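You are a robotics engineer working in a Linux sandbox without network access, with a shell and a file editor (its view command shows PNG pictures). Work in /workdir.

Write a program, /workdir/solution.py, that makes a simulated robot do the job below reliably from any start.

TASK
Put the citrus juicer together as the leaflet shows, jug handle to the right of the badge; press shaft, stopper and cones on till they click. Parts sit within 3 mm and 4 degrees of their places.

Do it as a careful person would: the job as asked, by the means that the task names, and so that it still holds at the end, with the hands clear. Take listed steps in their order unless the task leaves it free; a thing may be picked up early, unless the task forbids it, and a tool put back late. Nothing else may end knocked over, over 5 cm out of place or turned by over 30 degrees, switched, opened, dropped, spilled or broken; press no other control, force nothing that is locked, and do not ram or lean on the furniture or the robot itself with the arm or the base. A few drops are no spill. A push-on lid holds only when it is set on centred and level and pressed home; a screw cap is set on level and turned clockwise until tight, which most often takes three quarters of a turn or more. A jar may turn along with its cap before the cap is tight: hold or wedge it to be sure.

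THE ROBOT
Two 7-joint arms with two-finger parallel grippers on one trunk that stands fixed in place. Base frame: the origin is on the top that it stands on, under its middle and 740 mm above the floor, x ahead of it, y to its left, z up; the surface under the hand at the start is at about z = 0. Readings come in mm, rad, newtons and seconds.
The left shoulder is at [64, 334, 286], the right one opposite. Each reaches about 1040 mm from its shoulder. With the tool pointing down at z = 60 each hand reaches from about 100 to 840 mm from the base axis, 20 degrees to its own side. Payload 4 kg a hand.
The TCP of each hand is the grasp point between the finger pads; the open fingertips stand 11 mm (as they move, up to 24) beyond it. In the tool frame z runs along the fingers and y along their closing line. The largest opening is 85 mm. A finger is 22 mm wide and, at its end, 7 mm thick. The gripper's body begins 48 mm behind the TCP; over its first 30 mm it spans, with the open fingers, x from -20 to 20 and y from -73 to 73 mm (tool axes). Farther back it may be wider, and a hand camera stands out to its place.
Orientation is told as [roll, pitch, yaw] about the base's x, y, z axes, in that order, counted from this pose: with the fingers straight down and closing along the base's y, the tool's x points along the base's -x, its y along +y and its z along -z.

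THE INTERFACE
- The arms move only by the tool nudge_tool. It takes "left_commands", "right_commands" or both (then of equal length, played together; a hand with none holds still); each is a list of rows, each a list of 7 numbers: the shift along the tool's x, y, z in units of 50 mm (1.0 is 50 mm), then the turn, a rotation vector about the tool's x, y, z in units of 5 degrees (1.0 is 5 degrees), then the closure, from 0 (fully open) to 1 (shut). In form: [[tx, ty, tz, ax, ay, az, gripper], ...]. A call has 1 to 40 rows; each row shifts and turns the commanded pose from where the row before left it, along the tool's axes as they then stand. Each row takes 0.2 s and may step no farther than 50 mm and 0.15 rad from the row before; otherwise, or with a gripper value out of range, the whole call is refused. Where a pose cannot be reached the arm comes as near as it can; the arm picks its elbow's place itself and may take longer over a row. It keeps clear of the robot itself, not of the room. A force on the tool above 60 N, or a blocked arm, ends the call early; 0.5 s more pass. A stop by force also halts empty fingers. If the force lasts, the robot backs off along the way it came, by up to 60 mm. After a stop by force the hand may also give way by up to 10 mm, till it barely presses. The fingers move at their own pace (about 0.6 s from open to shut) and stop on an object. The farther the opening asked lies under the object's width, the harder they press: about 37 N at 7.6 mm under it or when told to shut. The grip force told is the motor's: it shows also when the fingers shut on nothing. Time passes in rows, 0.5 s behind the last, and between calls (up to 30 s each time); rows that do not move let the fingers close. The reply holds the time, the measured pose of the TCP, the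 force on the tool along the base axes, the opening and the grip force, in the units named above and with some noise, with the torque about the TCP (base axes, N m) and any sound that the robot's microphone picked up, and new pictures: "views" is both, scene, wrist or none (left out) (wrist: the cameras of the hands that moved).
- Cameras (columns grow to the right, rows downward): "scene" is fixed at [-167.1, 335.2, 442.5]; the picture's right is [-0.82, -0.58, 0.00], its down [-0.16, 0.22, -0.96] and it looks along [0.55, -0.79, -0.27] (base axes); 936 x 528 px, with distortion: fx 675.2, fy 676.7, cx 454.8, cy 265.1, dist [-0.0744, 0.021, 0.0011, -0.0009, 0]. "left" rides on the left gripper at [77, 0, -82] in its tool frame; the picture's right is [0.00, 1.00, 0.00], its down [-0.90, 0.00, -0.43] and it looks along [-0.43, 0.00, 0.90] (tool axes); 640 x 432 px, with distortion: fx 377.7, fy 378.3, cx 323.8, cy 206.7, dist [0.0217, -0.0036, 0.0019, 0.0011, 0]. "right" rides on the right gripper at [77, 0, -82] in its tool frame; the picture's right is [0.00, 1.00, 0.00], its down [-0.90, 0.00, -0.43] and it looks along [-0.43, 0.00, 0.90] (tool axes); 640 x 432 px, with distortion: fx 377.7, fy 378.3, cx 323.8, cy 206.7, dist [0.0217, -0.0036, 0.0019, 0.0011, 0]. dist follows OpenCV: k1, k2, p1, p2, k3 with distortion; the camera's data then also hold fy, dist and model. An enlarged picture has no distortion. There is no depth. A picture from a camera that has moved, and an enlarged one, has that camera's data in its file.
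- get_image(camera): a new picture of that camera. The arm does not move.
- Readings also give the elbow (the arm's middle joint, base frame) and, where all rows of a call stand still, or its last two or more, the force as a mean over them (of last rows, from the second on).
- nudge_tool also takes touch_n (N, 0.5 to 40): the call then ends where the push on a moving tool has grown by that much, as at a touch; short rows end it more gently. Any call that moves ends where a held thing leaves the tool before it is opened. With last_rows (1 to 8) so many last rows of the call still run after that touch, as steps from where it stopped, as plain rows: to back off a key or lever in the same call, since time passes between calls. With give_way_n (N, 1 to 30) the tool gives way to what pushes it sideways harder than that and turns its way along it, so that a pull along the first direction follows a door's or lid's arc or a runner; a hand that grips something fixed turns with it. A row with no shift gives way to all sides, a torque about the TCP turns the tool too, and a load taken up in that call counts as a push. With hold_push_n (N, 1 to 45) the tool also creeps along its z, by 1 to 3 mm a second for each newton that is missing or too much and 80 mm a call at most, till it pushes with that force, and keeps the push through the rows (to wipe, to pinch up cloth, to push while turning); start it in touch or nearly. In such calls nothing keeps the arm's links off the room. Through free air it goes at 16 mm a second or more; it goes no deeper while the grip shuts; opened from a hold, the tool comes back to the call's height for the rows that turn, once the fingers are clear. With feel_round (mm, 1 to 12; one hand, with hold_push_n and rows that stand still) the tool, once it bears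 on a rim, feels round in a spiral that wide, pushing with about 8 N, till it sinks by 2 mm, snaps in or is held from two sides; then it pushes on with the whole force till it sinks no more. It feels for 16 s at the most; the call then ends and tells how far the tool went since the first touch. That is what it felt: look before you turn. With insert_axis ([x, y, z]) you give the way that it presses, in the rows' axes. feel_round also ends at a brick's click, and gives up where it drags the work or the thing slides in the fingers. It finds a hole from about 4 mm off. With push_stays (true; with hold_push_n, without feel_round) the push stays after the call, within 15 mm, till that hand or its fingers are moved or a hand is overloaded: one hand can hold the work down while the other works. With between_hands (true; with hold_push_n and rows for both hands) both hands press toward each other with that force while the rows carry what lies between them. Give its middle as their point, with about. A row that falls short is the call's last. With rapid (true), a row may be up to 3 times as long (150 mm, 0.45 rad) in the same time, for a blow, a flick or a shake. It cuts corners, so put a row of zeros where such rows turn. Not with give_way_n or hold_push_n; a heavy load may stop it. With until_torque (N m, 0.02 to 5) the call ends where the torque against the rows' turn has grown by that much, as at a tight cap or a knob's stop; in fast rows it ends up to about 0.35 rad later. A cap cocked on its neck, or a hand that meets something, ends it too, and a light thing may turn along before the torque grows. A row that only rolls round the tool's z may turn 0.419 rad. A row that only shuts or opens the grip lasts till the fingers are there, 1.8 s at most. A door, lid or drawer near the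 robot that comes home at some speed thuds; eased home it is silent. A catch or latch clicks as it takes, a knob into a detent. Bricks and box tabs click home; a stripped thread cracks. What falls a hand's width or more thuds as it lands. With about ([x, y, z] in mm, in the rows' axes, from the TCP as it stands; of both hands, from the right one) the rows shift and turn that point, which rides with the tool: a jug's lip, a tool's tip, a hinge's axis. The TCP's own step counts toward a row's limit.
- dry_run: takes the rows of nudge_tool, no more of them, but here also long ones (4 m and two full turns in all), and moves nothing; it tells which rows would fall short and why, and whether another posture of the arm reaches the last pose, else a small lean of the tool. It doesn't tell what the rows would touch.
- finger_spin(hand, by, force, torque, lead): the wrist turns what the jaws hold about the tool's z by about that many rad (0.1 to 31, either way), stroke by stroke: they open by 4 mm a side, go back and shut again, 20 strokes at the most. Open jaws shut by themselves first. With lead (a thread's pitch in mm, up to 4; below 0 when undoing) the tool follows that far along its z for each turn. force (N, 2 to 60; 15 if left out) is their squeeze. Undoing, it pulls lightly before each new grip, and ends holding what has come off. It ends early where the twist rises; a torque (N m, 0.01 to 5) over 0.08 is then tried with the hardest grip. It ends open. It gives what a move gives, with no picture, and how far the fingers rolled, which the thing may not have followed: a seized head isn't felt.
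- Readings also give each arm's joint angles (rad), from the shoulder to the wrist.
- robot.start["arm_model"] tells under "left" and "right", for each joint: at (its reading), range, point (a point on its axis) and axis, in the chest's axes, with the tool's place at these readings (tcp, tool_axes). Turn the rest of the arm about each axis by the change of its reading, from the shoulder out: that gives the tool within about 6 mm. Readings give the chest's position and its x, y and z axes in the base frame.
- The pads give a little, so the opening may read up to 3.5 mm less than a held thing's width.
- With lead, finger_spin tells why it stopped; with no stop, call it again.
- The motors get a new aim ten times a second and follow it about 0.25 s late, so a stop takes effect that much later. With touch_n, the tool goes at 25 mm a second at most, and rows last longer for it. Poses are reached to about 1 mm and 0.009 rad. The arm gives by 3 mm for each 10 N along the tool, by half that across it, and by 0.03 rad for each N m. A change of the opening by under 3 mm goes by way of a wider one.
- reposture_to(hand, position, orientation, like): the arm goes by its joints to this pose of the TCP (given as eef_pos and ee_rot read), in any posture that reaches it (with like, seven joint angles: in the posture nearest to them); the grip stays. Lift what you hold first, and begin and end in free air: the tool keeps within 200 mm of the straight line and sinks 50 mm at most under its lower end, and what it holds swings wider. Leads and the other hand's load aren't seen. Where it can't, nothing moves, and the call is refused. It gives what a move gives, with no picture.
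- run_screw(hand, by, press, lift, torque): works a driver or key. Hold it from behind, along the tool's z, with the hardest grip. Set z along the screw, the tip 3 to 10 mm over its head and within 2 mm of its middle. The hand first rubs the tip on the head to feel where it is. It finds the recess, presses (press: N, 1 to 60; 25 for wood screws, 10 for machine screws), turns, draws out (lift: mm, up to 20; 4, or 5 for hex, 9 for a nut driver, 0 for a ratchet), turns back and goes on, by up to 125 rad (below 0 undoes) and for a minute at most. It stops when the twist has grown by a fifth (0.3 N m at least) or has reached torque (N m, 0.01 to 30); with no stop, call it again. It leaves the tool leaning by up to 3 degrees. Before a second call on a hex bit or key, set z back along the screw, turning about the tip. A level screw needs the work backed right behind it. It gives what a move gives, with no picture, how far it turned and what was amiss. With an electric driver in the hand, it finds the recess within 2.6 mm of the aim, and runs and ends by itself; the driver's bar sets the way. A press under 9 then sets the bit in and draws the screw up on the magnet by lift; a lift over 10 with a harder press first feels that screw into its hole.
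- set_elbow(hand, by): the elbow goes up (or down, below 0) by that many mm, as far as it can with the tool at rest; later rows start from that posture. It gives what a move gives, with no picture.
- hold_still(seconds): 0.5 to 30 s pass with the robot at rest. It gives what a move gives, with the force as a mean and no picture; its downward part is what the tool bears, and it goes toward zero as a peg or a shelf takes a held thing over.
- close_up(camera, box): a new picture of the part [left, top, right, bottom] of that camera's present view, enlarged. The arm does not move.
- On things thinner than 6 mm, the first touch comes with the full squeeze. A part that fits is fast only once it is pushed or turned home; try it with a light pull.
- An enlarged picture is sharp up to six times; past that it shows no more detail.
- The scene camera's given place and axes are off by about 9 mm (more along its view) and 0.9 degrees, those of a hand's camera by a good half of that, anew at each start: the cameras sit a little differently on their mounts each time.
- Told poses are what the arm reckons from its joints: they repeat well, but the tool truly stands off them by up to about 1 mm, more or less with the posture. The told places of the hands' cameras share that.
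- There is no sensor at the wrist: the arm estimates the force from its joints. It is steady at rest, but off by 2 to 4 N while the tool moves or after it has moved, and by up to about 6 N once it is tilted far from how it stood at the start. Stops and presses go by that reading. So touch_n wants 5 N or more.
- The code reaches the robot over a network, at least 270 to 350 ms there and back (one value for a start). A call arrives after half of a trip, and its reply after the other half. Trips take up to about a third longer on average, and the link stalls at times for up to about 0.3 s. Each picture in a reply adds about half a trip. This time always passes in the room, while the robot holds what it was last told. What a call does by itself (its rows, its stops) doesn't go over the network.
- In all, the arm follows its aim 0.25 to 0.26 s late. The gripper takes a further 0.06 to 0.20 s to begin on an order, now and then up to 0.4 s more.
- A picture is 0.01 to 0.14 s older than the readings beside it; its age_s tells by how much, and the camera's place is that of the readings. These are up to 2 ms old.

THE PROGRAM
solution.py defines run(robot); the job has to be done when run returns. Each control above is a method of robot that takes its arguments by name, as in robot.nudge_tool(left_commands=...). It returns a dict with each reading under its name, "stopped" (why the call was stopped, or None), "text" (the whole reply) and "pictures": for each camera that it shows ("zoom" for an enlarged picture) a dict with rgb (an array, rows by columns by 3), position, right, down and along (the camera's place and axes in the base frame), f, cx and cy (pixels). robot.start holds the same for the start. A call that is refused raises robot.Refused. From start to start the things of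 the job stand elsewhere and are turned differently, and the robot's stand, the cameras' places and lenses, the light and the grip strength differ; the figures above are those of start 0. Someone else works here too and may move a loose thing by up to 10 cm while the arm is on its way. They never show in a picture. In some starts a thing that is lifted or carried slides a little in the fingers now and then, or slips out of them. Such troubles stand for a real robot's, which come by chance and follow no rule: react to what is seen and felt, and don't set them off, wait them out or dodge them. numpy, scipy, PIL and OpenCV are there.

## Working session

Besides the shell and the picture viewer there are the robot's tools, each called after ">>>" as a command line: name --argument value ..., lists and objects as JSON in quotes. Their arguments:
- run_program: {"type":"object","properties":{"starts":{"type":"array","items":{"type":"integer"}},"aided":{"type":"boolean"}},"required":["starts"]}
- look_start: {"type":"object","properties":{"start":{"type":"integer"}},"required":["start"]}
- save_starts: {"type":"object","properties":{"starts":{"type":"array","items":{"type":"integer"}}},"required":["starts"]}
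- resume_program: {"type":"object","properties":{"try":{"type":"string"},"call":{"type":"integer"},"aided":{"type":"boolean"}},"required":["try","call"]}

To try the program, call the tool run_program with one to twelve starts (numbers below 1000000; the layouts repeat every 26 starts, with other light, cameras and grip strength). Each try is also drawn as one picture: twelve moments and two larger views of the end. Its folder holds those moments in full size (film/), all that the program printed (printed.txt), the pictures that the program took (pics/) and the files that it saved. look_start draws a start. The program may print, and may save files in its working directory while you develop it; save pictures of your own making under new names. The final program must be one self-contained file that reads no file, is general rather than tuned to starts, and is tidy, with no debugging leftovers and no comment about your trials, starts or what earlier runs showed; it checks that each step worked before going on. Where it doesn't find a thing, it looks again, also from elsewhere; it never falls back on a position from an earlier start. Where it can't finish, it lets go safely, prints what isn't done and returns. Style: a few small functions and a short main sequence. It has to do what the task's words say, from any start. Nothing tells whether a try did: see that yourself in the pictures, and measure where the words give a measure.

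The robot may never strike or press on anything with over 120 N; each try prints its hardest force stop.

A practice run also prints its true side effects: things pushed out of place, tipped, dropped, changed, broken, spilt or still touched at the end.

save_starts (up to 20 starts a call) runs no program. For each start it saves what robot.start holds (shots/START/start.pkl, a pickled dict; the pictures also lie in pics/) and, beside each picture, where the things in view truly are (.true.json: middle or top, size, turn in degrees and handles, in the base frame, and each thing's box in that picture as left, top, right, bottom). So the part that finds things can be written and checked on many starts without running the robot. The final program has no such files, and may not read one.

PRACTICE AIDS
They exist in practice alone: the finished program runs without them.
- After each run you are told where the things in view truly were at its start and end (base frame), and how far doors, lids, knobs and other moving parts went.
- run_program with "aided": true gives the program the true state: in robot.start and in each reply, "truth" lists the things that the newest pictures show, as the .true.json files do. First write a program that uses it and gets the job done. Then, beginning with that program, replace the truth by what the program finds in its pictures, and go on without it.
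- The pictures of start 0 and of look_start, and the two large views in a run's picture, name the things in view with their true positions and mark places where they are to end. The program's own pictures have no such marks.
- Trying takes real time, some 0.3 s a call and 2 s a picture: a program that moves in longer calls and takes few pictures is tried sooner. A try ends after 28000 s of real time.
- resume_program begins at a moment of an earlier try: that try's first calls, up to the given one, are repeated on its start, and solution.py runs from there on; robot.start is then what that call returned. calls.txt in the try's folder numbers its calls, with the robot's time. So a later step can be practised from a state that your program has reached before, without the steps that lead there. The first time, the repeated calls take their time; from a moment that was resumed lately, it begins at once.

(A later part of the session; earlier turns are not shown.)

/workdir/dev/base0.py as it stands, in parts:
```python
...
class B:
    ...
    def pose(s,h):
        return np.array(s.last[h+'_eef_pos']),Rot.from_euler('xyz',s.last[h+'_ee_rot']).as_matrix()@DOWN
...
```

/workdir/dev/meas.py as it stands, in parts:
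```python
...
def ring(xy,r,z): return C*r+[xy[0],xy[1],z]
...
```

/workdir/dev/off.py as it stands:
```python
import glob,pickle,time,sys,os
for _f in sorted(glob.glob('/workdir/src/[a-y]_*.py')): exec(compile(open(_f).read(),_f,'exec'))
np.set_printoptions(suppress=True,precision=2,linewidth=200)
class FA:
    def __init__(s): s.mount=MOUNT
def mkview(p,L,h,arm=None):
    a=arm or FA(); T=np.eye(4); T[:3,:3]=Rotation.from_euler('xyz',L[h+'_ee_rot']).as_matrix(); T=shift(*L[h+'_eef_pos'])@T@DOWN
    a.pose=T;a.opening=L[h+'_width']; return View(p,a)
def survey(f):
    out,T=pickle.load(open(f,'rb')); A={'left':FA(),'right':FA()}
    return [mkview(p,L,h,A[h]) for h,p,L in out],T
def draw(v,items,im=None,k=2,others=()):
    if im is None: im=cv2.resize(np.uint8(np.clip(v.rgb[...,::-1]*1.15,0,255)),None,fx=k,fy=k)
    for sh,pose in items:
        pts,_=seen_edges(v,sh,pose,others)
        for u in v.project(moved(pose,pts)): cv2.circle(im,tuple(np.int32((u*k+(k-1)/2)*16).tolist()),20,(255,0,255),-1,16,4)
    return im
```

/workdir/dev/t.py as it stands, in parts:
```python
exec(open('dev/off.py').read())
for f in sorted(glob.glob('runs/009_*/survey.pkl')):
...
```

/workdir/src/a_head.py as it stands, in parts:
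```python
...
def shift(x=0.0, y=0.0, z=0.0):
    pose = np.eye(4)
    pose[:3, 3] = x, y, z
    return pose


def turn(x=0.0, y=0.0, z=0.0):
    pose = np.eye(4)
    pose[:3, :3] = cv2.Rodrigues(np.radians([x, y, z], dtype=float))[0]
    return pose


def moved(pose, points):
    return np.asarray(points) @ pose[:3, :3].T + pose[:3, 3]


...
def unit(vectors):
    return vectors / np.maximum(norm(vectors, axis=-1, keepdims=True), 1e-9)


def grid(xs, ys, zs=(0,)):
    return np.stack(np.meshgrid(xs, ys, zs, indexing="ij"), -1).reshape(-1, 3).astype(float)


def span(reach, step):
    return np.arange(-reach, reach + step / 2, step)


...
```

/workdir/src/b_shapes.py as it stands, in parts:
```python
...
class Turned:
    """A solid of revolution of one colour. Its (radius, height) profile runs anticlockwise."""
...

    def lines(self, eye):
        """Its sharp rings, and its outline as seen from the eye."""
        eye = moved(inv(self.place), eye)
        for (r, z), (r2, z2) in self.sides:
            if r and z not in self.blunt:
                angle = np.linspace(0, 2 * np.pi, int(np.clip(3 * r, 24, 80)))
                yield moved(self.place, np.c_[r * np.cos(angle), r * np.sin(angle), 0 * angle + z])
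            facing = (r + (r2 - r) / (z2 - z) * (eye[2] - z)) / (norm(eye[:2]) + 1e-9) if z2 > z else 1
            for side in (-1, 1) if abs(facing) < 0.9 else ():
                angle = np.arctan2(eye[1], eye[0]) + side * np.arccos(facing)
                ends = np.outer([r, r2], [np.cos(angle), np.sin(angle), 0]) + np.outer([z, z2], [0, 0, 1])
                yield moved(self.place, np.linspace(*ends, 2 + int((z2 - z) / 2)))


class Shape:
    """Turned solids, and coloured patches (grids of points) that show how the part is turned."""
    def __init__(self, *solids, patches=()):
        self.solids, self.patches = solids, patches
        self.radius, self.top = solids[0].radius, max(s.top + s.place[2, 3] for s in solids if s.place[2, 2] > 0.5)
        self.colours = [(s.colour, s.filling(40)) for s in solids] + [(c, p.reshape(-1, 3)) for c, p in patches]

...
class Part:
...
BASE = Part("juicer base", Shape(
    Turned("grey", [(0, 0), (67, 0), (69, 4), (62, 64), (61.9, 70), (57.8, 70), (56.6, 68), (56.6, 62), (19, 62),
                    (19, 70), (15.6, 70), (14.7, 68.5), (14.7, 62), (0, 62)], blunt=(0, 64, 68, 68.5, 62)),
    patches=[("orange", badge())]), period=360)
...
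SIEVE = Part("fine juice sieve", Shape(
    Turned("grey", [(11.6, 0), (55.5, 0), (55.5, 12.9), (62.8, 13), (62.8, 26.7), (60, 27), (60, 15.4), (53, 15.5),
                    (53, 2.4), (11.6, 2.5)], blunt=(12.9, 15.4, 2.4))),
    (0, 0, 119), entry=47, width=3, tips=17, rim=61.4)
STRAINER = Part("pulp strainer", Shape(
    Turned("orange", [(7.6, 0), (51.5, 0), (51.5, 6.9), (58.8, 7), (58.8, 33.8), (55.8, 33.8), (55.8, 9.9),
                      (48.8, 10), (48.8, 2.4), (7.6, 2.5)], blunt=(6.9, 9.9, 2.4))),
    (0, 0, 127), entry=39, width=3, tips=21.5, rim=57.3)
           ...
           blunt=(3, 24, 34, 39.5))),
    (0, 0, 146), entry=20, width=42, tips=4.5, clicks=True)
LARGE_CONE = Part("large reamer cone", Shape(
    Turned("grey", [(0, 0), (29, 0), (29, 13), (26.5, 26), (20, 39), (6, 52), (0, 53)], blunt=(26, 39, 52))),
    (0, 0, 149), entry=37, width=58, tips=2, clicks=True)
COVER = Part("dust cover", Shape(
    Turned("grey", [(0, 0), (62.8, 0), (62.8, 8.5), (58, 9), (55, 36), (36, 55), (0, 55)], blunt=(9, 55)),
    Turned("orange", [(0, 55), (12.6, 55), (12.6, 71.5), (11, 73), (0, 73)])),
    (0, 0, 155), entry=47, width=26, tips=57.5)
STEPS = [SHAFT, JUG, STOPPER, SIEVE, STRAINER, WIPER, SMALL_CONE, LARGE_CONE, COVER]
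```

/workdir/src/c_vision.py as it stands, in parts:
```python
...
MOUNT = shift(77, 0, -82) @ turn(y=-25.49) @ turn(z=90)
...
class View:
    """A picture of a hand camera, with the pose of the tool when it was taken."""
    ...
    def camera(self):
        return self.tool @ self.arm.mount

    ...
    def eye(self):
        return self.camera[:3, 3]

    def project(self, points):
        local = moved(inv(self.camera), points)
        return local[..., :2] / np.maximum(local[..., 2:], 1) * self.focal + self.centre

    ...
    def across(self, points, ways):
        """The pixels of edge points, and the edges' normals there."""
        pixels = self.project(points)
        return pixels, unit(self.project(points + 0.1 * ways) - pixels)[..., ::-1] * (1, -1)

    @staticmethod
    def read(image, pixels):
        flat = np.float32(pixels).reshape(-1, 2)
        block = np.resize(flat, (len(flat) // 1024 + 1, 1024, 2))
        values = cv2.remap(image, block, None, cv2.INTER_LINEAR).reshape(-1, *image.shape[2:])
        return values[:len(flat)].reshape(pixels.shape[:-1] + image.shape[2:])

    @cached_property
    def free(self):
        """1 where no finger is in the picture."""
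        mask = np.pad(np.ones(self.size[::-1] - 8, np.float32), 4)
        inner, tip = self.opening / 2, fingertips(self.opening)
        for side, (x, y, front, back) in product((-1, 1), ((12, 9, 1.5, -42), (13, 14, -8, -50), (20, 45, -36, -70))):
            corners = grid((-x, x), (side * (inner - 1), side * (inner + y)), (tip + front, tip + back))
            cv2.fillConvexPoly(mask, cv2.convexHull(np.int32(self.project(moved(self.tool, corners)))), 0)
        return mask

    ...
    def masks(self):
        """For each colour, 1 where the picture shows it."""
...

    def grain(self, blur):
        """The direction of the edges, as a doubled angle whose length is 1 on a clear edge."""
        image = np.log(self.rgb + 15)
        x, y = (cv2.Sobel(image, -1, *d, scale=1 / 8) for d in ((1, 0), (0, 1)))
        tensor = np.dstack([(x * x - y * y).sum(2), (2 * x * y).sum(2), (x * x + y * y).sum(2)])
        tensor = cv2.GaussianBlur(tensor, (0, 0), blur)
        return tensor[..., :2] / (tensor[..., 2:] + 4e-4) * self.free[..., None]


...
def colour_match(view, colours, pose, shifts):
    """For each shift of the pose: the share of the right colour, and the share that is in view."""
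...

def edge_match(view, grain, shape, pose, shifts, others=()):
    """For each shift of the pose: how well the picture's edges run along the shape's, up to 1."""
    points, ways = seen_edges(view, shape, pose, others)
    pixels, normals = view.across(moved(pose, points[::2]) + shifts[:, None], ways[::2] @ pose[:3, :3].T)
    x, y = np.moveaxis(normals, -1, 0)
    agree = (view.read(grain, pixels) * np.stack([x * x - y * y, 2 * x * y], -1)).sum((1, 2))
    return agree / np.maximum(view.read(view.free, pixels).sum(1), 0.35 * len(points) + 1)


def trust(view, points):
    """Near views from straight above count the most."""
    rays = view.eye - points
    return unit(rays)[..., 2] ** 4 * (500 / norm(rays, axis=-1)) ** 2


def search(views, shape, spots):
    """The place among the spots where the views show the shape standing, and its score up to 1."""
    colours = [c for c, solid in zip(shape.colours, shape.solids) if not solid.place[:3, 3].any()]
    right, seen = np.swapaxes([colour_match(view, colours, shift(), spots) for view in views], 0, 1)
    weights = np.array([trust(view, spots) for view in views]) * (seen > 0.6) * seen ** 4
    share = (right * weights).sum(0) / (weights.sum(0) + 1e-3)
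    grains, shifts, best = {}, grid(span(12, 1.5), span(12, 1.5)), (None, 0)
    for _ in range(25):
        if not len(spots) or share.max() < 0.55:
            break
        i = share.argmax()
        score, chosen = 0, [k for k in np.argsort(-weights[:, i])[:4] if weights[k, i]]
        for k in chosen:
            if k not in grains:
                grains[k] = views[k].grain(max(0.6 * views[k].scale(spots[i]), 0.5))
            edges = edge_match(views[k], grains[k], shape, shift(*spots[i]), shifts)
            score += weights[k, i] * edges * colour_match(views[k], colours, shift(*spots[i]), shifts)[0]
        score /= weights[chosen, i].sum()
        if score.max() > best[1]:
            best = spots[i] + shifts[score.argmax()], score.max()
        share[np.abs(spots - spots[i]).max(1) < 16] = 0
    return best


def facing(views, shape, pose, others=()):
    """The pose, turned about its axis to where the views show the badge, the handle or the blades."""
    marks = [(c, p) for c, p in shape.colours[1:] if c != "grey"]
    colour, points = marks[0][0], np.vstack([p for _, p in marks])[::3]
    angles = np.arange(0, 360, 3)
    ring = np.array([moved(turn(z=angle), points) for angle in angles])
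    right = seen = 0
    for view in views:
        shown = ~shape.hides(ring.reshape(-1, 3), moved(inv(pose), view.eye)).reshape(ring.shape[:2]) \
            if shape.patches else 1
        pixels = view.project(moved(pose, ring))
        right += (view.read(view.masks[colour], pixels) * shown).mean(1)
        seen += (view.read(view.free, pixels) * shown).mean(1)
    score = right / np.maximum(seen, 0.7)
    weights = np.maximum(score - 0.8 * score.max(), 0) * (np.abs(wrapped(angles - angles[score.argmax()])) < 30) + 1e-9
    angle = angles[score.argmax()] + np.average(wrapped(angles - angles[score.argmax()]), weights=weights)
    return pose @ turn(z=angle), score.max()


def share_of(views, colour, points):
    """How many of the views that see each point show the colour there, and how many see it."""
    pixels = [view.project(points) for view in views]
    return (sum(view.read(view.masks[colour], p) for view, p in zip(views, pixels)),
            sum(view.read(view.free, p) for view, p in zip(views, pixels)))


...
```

View /workdir/dev/v.png

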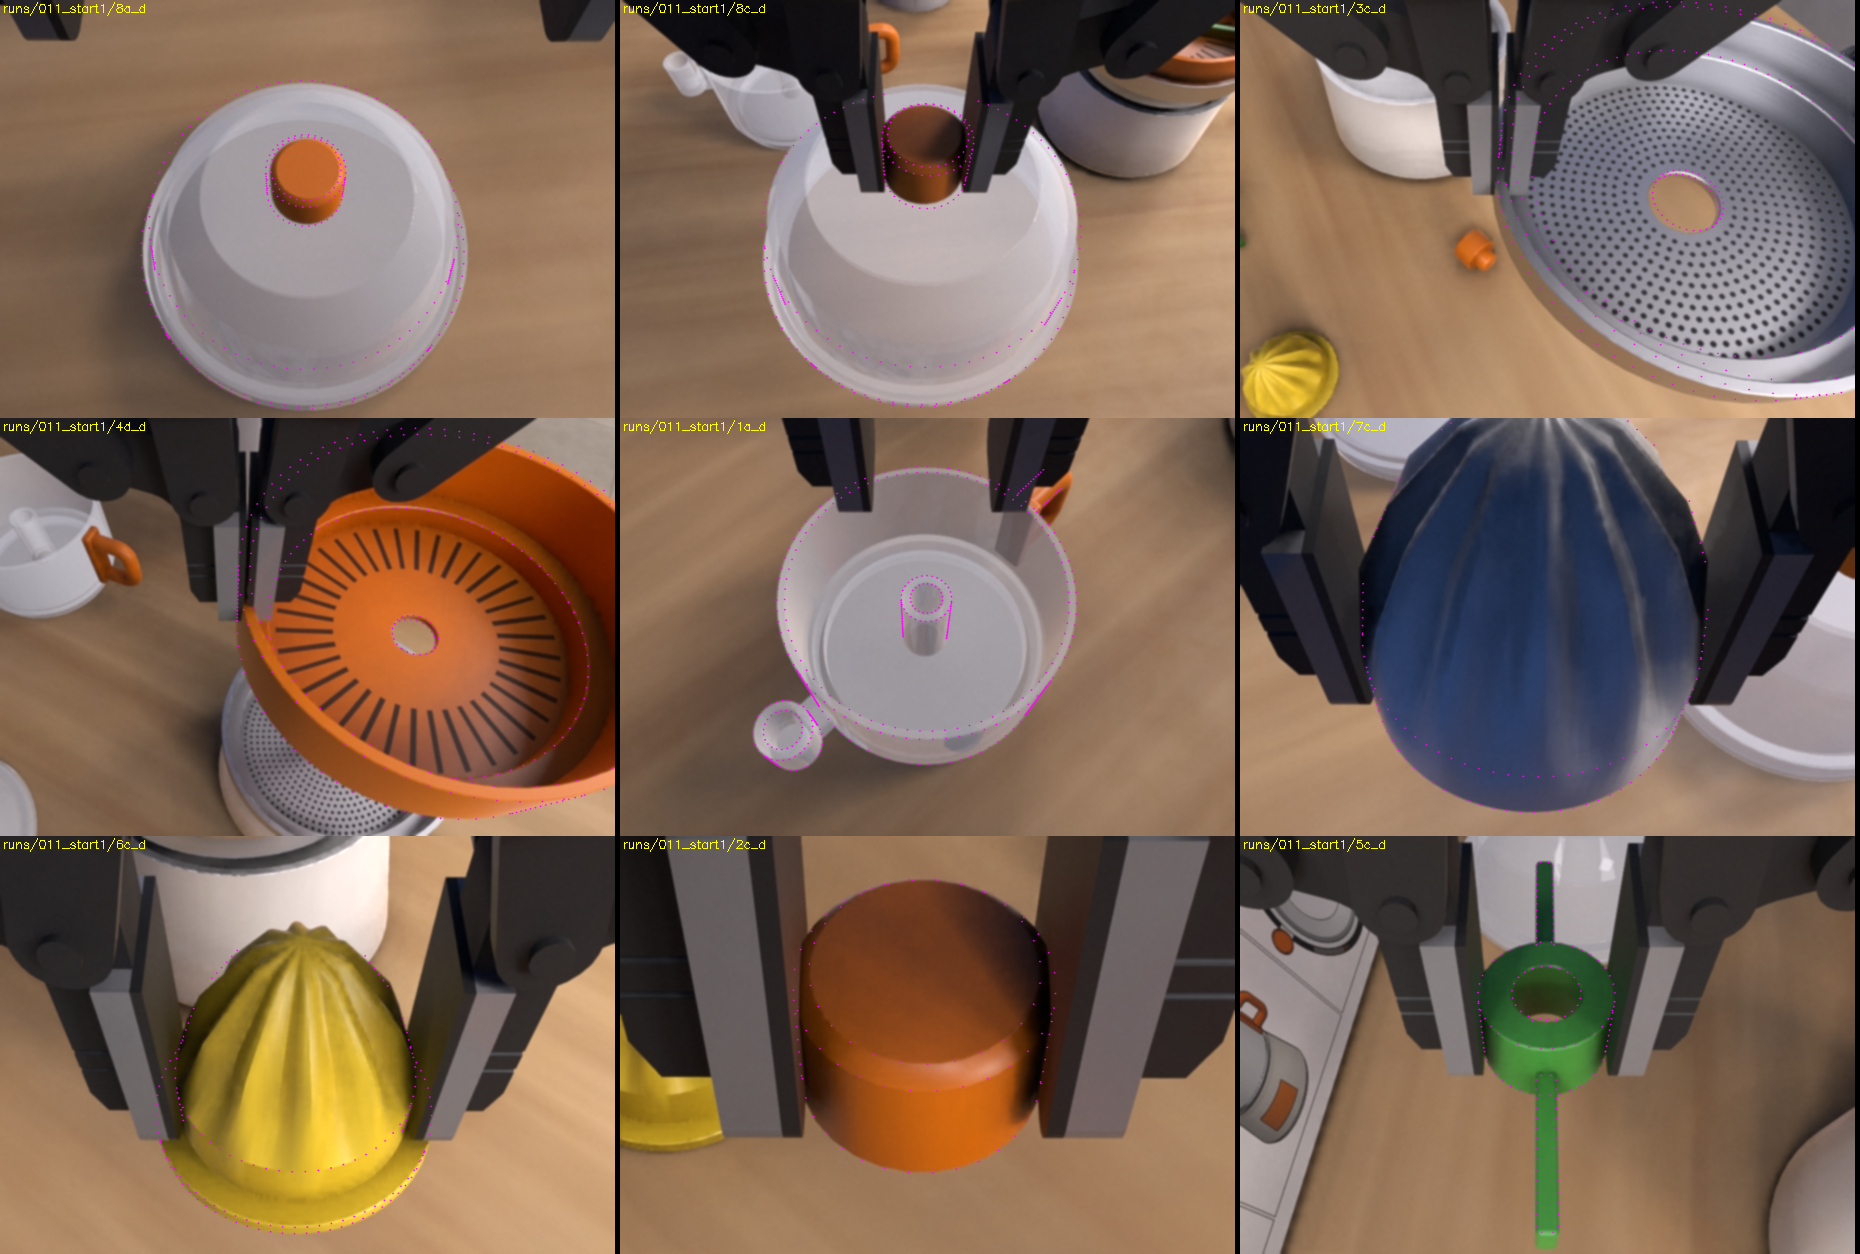

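```bash
cd /workdir && cat >> dev/off.py <<'EOF'
def load(f,arm=None):
    d=pickle.load(open(f,'rb')); v=View.__new__(View)
    for k in('tool','opening','focal','centre','size'): setattr(v,k,d[k])
    v.rgb=d['rgb'].astype(np.float32); v.arm=arm or FA()
    if arm is None: v.arm.mount=d['mount']
    return v,d
_m=np.load('/workdir/dev/m1.npy'); MT1=MOUNT@shift(*_m[:3])@turn(*np.degrees(_m[3:]/200))
def old(f):
    p=pickle.load(open(f,'rb')); a=FA(); a.mount=MT1
    return mkview(p,p['last'],'right',a),p
EOF
cat > dev/t2.py <<'EOF'
exec(open('dev/off.py').read())
def rzmap(vs,c,R,Z):
    r,z=np.meshgrid(np.arange(0,R,.1),np.arange(-3,Z,.1)); a=np.linspace(0,2*np.pi,60,endpoint=False)
    out=[]
    for v in vs:
        acc=0
        for t in a:
            P=np.dstack([c[0]+r*np.cos(t),c[1]+r*np.sin(t),z]); px,n=v.across(P,np.array([-np.sin(t),np.cos(t),0]))
            g=norm(v.read(v.rgb,px+n)-v.read(v.rgb,px-n),axis=2)*v.read(v.free,px); acc=acc+g/(g+8)
        out.append(acc/60)
    return np.mean(out,0)
ims=[]
for part,run,extra in((COVER,'006','8a'),(SIEVE,'007','3a'),(STRAINER,'007','4a')):
    vs=[old(f'runs/{run}_start1/{part.name.replace(" ","_")}{i}.pkl')[0] for i in range(3)]; v,d=load(f'runs/011_start1/{extra}.pkl'); vs.append(v)
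    m=rzmap(vs,d['pose'][:3,3],66,76); im=cv2.cvtColor(np.uint8(255*(m/m.max())**1.5),cv2.COLOR_GRAY2BGR)
    for s in part.shape.solids:
        for r,z in s.profile: cv2.circle(im,(int(r*10),int((z+3)*10)),3,(0,0,255),1)
    im=im[::-1].copy()
    for k in range(0,80,10): cv2.putText(im,str(k),(k*10,785),0,.4,(0,255,0)); cv2.putText(im,str(k),(0,760-k*10),0,.4,(0,255,0))
    ims.append(im)
cv2.imwrite('dev/v.png',np.hstack(ims))
EOF
python dev/t2.py
```

```text
(no output)
```

View /workdir/dev/v.png

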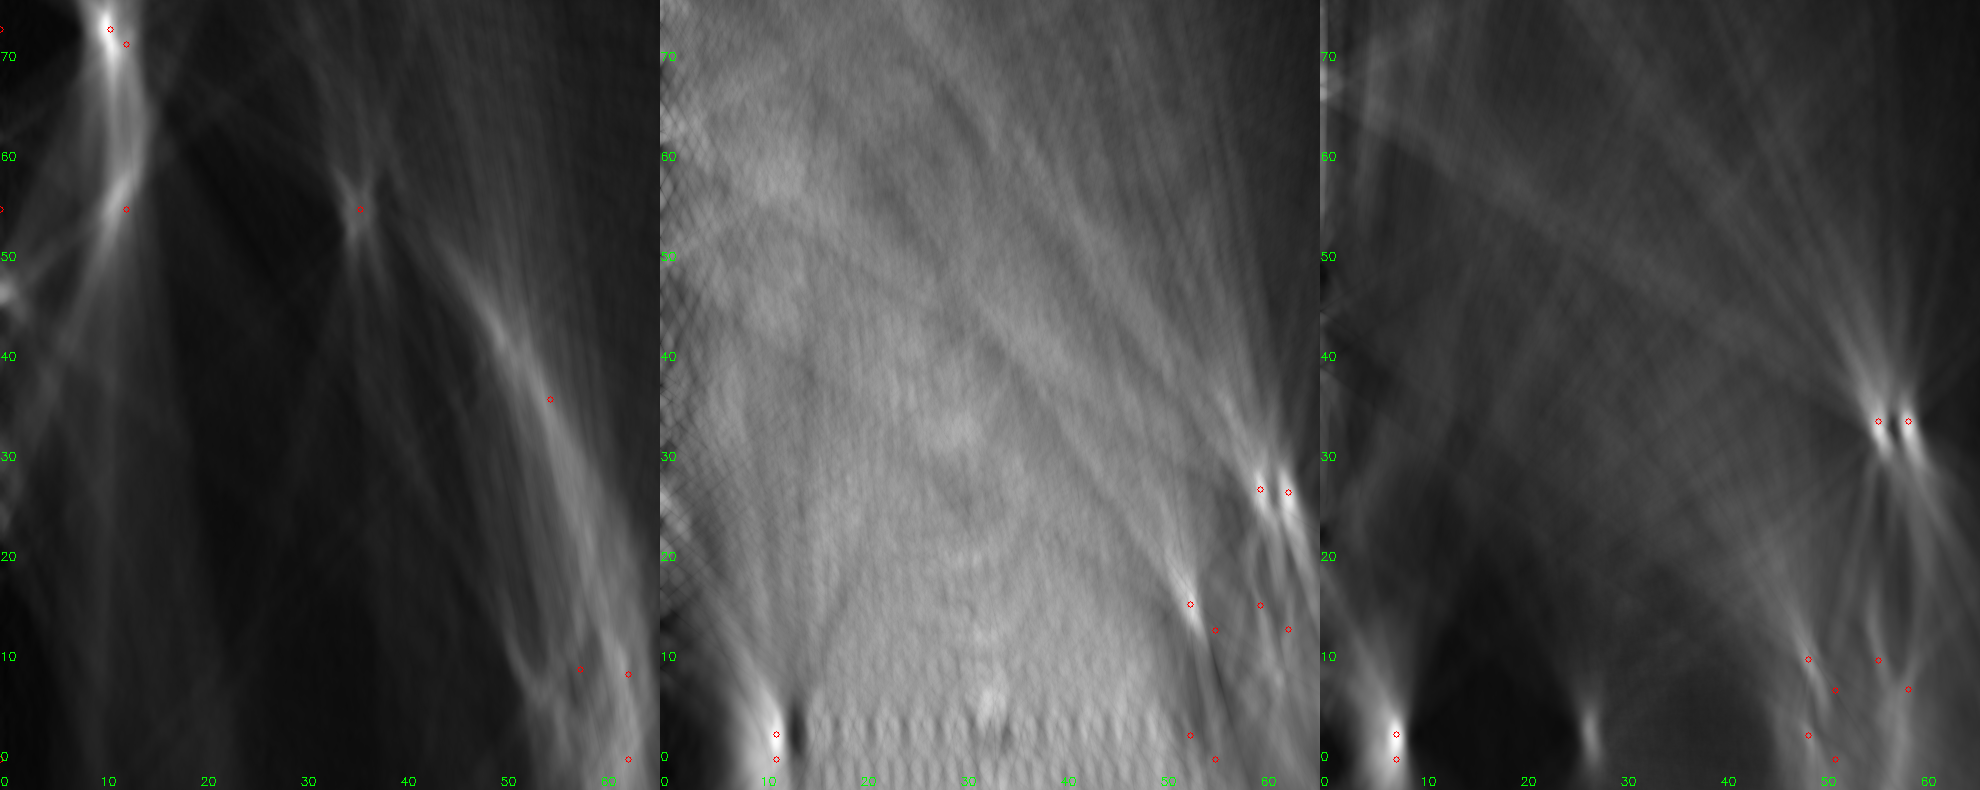

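```bash
cd /workdir && python - <<'EOF'
s=open('src/b_shapes.py').read()
a=s.index('COVER = '); b=s.index('STEPS =')
s=s[:a]+'''COVER = Part("dust cover", Shape(
    Turned("grey", [(0, 0), (62.8, 0), (62.8, 8), (59.5, 9), (55, 35), (49, 44), (36, 55), (0, 55)], blunt=(9, 35, 44)),
    Turned("orange", [(0, 55), (11.7, 55), (11.7, 71.5), (10.4, 73), (0, 73)])),
    (0, 0, 155), entry=48, width=23, tips=57.5)
'''+s[b:]
s=s.replace('(0, 0, 146), entry=20','(0, 0, 147), entry=19').replace('(0, 0, 149), entry=37','(0, 0, 150), entry=37')
s=s.replace('''    def lines(self, eye):''','''    def ring(self, r, z, count):
        angle = np.linspace(0, 2 * np.pi, count)
        return moved(self.place, np.c_[r * np.cos(angle), r * np.sin(angle), np.full(count, z)])

    def lines(self, eye):''').replace('''                angle = np.linspace(0, 2 * np.pi, int(np.clip(3 * r, 24, 80)))
                yield moved(self.place, np.c_[r * np.cos(angle), r * np.sin(angle), 0 * angle + z])
''','''                yield self.ring(r, z, int(np.clip(3 * r, 24, 80)))
''').replace('''        self.colours = [(s''','''        self.hull = np.vstack([solids[0].ring(r, z, 13) for r, z in cv2.convexHull(np.float32(solids[0].profile))[:, 0] if r])
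        self.colours = [(s''')
open('src/b_shapes.py','w').write(s)
s=open('src/c_vision.py').read()
a=s.index('def search('); b=s.index('def facing(')
s=s[:a]+'''def table_around(view, shape, pose, shifts):
    """For each shift of the pose: the share of bare table just outside the shape's outline."""
    angles, hull = np.arange(14) * np.pi / 7, moved(pose, shape.hull)
    rays = unit(hull.mean(0) + shifts - view.eye)[:, None]
    ways = unit(np.cross(rays, np.c_[np.cos(angles), np.sin(angles)] @ view.camera[:3, :2].T))
    pixels = view.project(hull[(ways @ hull.T).argmax(2)] + 7 * ways + shifts[:, None])
    return view.read(view.masks["wood"], pixels).sum(1) / np.maximum(view.read(view.free, pixels).sum(1), 9)


def blob_match(view, shape, pose, shifts):
    """For each shift of the pose: how well colours and outline agree, up to 1, and the view's weight."""
    colours = [c for c, solid in zip(shape.colours, shape.solids) if not solid.place[:3, 3].any()]
    right, seen = colour_match(view, colours, pose, shifts)
    likely = (right > 0.5) & (seen > 0.6)
    right[likely] *= 0.1 + 0.9 * table_around(view, shape, pose, shifts[likely])
    return right * likely, trust(view, pose[:3, 3] + shifts) * (seen > 0.6) * seen ** 4


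def search(views, shape, pose, shifts):
    """Where, among the shifts of the pose, the views show the shape on the table: the pose and a score up to 1."""
    blobs, weights = np.swapaxes([blob_match(view, shape, pose, shifts) for view in views], 0, 1)
    promise = (blobs * np.sqrt(weights / (weights.max(0) + 1e-3))).max(0)
    finds = [(pose, 0)]
    while len(finds) < 9 and promise.max(initial=0) > 0.2:
        i = promise.argmax()
        promise[norm(shifts - shifts[i], axis=1) < shape.radius] = 0
        near, chosen = shifts[i] + grid(span(15, 1.5), span(15, 1.5)), np.argsort(-weights[:, i])[:4]
        chosen, there = chosen[weights[chosen, i] > 0], shift(*shifts[i]) @ pose
        scores = np.array([blob_match(views[k], shape, pose, near)[0]
                           * edge_match(views[k], shape, there, near - shifts[i]) for k in chosen])
        votes = weights[chosen, i] * scores.max(1).clip(1e-3)
        finds.append((shift(*near[scores[votes.argmax()].argmax()]) @ pose, votes.sum() / weights[chosen, i].sum()))
    return sorted(finds, key=lambda find: -find[1])


'''+s[b:]
s=s.replace('def edge_match(view, grain, shape','def edge_match(view, shape').replace('view.read(grain, pixels)','view.read(view.grain, pixels)')
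s=s.replace('''    def grain(self, blur):''','''    @cached_property
    def grain(self):''').replace('tensor, (0, 0), blur)','tensor, (0, 0), self.focal[0] / 600)')
open('src/c_vision.py','w').write(s)
EOF
cat > dev/t.py <<'EOF'
exec(open('dev/off.py').read())
for f in sorted(glob.glob('runs/009_*/survey.pkl')):
    vs,T=survey(f); t0=time.time()
    spots=grid(np.arange(-100,720,6),np.arange(-1300,700,6)); print(f[9:16])
    w,sn=share_of(vs,'wood',spots+(0,0,8)); spots=spots[sn-w>.5]; o=''
    for part in [BASE]+STEPS:
        fs=search(vs,part.shape,shift(),spots)
        def nm(p):
            n=min(T,key=lambda n:norm(p[:2,3]-T[n]['centre'][:2])); d=norm(p[:2,3]-T[n]['centre'][:2])
            return f'*{d:.0f}' if n==part.name and d<25 else n.split()[-1][:5] if d<110 else '?'
        o+=f"{part.name.split()[-1][:5]}:"+','.join(f'{nm(p)} {s:.2f}' for p,s in fs[:2])+' | '
    print('    ',o,len(spots),'%.1fs'%(time.time()-t0))
EOF
python dev/t.py
```

```text
start0/
     base:*9 0.88,sieve 0.40 | shaft:*10 0.69,*10 0.67 | jug:*9 0.52,sieve 0.48 | stopp:*14 0.72,*12 0.72 | sieve:*6 0.92,cover 0.51 | strai:*12 0.70,strai 0.19 | wiper:*9 0.28,*9 0.27 | cone:*10 0.82,*7 0.81 | cone:? 0.48,? 0.48 | cover:*12 0.70,strai 0.05 |  17587 8.8s
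start11
     base:*4 0.83,sieve 0.42 | shaft:*12 0.67,*9 0.60 | jug:*9 0.53,base 0.35 | stopp:*3 0.85,*3 0.85 | sieve:*8 0.84,cover 0.65 | strai:*9 0.79,strai 0.07 | wiper:*3 0.33,*3 0.33 | cone:*11 0.81,*8 0.63 | cone:*5 0.90,spind 0.48 | cover:*4 0.74,? 0.06 |  16210 7.7s
start14
     base:*11 0.76,sieve 0.35 | shaft:*7 0.67,*16 0.58 | jug:base 0.35,*7 0.32 | stopp:*13 0.73,*9 0.62 | sieve:*2 0.81,cover 0.68 | strai:*9 0.84,strai 0.22 | wiper:*12 0.56,*12 0.55 | cone:*3 0.82,*11 0.48 | cone:*14 0.77,*10 0.64 | cover:*13 0.65,stopp 0.07 |  17081 8.0s
start17
     base:*11 0.75,sieve 0.33 | shaft:*13 0.58,*10 0.33 | jug:base 0.38,*12 0.33 | stopp:*16 0.75,*16 0.75 | sieve:*12 0.78,cover 0.48 | strai:*4 0.89,strai 0.07 | wiper:*11 0.33,*12 0.33 | cone:*3 0.82,*3 0.69 | cone:*14 0.89,*10 0.66 | cover:*11 0.73,strai 0.10 |  17627 8.1s
start2/
     base:*1 0.65,jug 0.42 | shaft:*9 0.69,*4 0.52 | jug:*4 0.42,cover 0.29 | stopp:*2 0.77,jug 0.24 | sieve:*2 0.83,cover 0.62 | strai:*6 0.85,strai 0.03 | wiper:*2 0.45,*1 0.45 | cone:*6 0.77,*8 0.68 | cone:*1 0.87,? 0.32 | cover:*2 0.76,strai 0.12 |  25403 10.1s
start3/
     base:*6 0.76,sieve 0.40 | shaft:*3 0.67,leg 0.32 | jug:*8 0.43,sieve 0.34 | stopp:*3 0.83,*4 0.83 | sieve:*5 0.84,cover 0.60 | strai:*6 0.86,strai 0.05 | wiper:*7 0.28,*7 0.28 | cone:*7 0.77,*9 0.55 | cone:*6 0.91,spind 0.41 | cover:*5 0.74,? 0.10 |  15408 7.3s
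start5/
     base:*5 0.82,jug 0.32 | shaft:*7 0.69,plate 0.27 | jug:*10 0.51,base 0.28 | stopp:*4 0.80,*4 0.74 | sieve:*2 0.92,cover 0.52 | strai:*8 0.85,strai 0.09 | wiper:*2 0.11,*2 0.11 | cone:*8 0.81,? 0.78 | cone:*8 0.83,? 0.58 | cover:*7 0.75,jug 0.04 |  16954 7.2s
start7/
     base:*3 0.60,jug 0.46 | shaft:cone 0.23,cone 0.23 | jug:*14 0.51,base 0.33 | stopp:*6 0.88,*4 0.88 | sieve:cover 0.65,*21 0.62 | strai:*9 0.85,strai 0.06 | wiper:*8 0.27,*8 0.25 | cone:*15 0.67,cone 0.38 | cone:*10 0.90,? 0.23 | cover:*6 0.75,strai 0.07 |  26581 10.5s
start8/
     base:*6 0.84,sieve 0.38 | shaft:*2 0.70,leg 0.32 | jug:*5 0.56,base 0.44 | stopp:*1 0.84,*1 0.76 | sieve:*2 0.83,cover 0.63 | strai:*6 0.86,strai 0.08 | wiper:*4 0.30,*4 0.29 | cone:*4 0.81,*12 0.41 | cone:*8 0.92,? 0.43 | cover:*4 0.76,? 0.06 |  16500 7.3s
start9/
     base:*5 0.78,jug 0.48 | shaft:*2 0.73,jug 0.19 | jug:*10 0.52,base 0.35 | stopp:*9 0.78,*9 0.77 | sieve:*4 0.83,cover 0.63 | strai:*4 0.88,strai 0.03 | wiper:*2 0.27,*2 0.26 | cone:*3 0.75,*9 0.66 | cone:*6 0.93,? 0.26 | cover:*6 0.76,stopp 0.07 |  22349 9.2s
```

```bash
cd /workdir && cat > dev/t3.py <<'EOF'
exec(open('dev/off.py').read())
vs,T=survey(sys.argv[1]); COL=dict(wood=(60,110,150),grey=(220,220,220),blue=(200,60,0),orange=(0,120,255),yellow=(0,255,255),green=(0,200,0),red=(0,0,200))
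ims=[]
for i in map(int,sys.argv[2:]):
    v=vs[i]; m=sum(v.masks[c][...,None]*np.array(COL[c]) for c in COL); ims.append(np.vstack([v.rgb[...,::-1],m]))
cv2.imwrite('dev/v.png',cv2.resize(np.uint8(np.hstack(ims)),None,fx=.7,fy=.7,interpolation=cv2.INTER_AREA))
EOF
python dev/t3.py runs/009_start7/survey.pkl 1 2 3 8
```

```text
(no output)
```

View /workdir/dev/v.png

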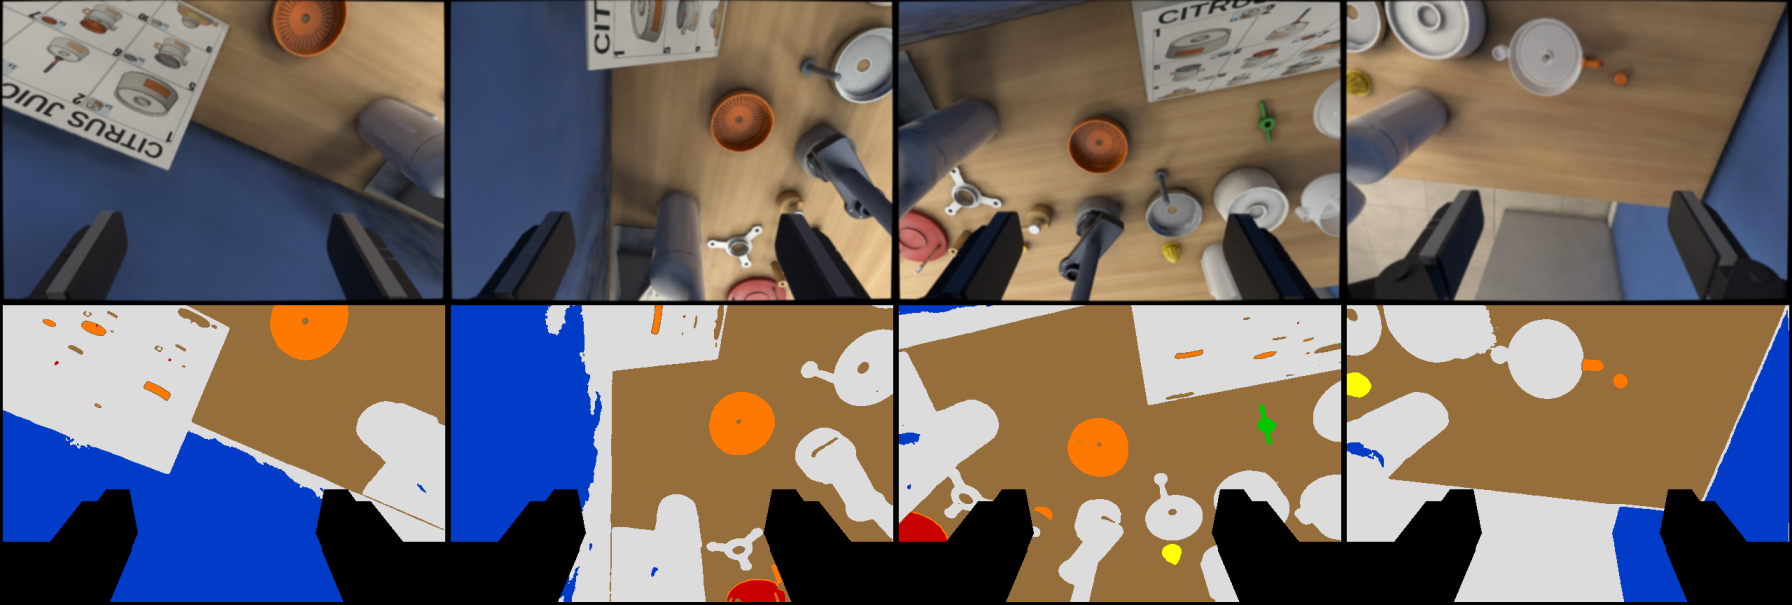

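```bash
cd /workdir && df -h . | tail -1; du -sh runs/011_start1 runs/011_start1/pics; ls runs/011_start1/pics | head -12; cat > dev/t4.py <<'EOF'
exec(open('dev/off.py').read())
ims=[]
for s in (17,7,9,11,3,2):
    vs,T=survey(f'runs/009_start{s}/survey.pkl')
    for half in (vs[:5],vs[5:]):
        P=grid([0,-60],[0],[0,100,200]); v=max(half,key=lambda v:v.read(v.free,v.project(P)).sum()-abs(v.project(P)[:,0].mean()-320)/500)
        im=np.uint8(np.clip(v.rgb[...,::-1]*1.4,0,255)).copy()
        for x,c in((0,(0,255,0)),(-100,(0,255,255))):
            for u in v.project(grid([x],[0],np.arange(0,351,50))): cv2.circle(im,tuple(np.int32(u).tolist()),2,c,-1)
        for y in(-330,330):
          for z in (0,200):
            a=np.arange(24)*np.pi/12
            for u in v.project(np.c_[60+50*np.cos(a),y+50*np.sin(a),0*a+z]): cv2.circle(im,tuple(np.int32(u).tolist()),1,(255,0,255),-1)
        cv2.putText(im,f'{s} {v.eye.round()}',(5,20),0,.6,(0,255,255)); ims.append(im)
cv2.imwrite('dev/v.png',np.vstack([np.hstack(ims[i:i+3]) for i in(0,3,6)]))
EOF
python dev/t4.py
```

```text
/dev/vda        252G  2.2G   80G   3% /
221M	runs/011_start1
000_left.json
000_left.png
000_right.json
000_right.png
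000_scene.json
000_scene.png
005_zoom.json
005_zoom.png
007_zoom.json
007_zoom.png
014_zoom.json
014_zoom.png
```

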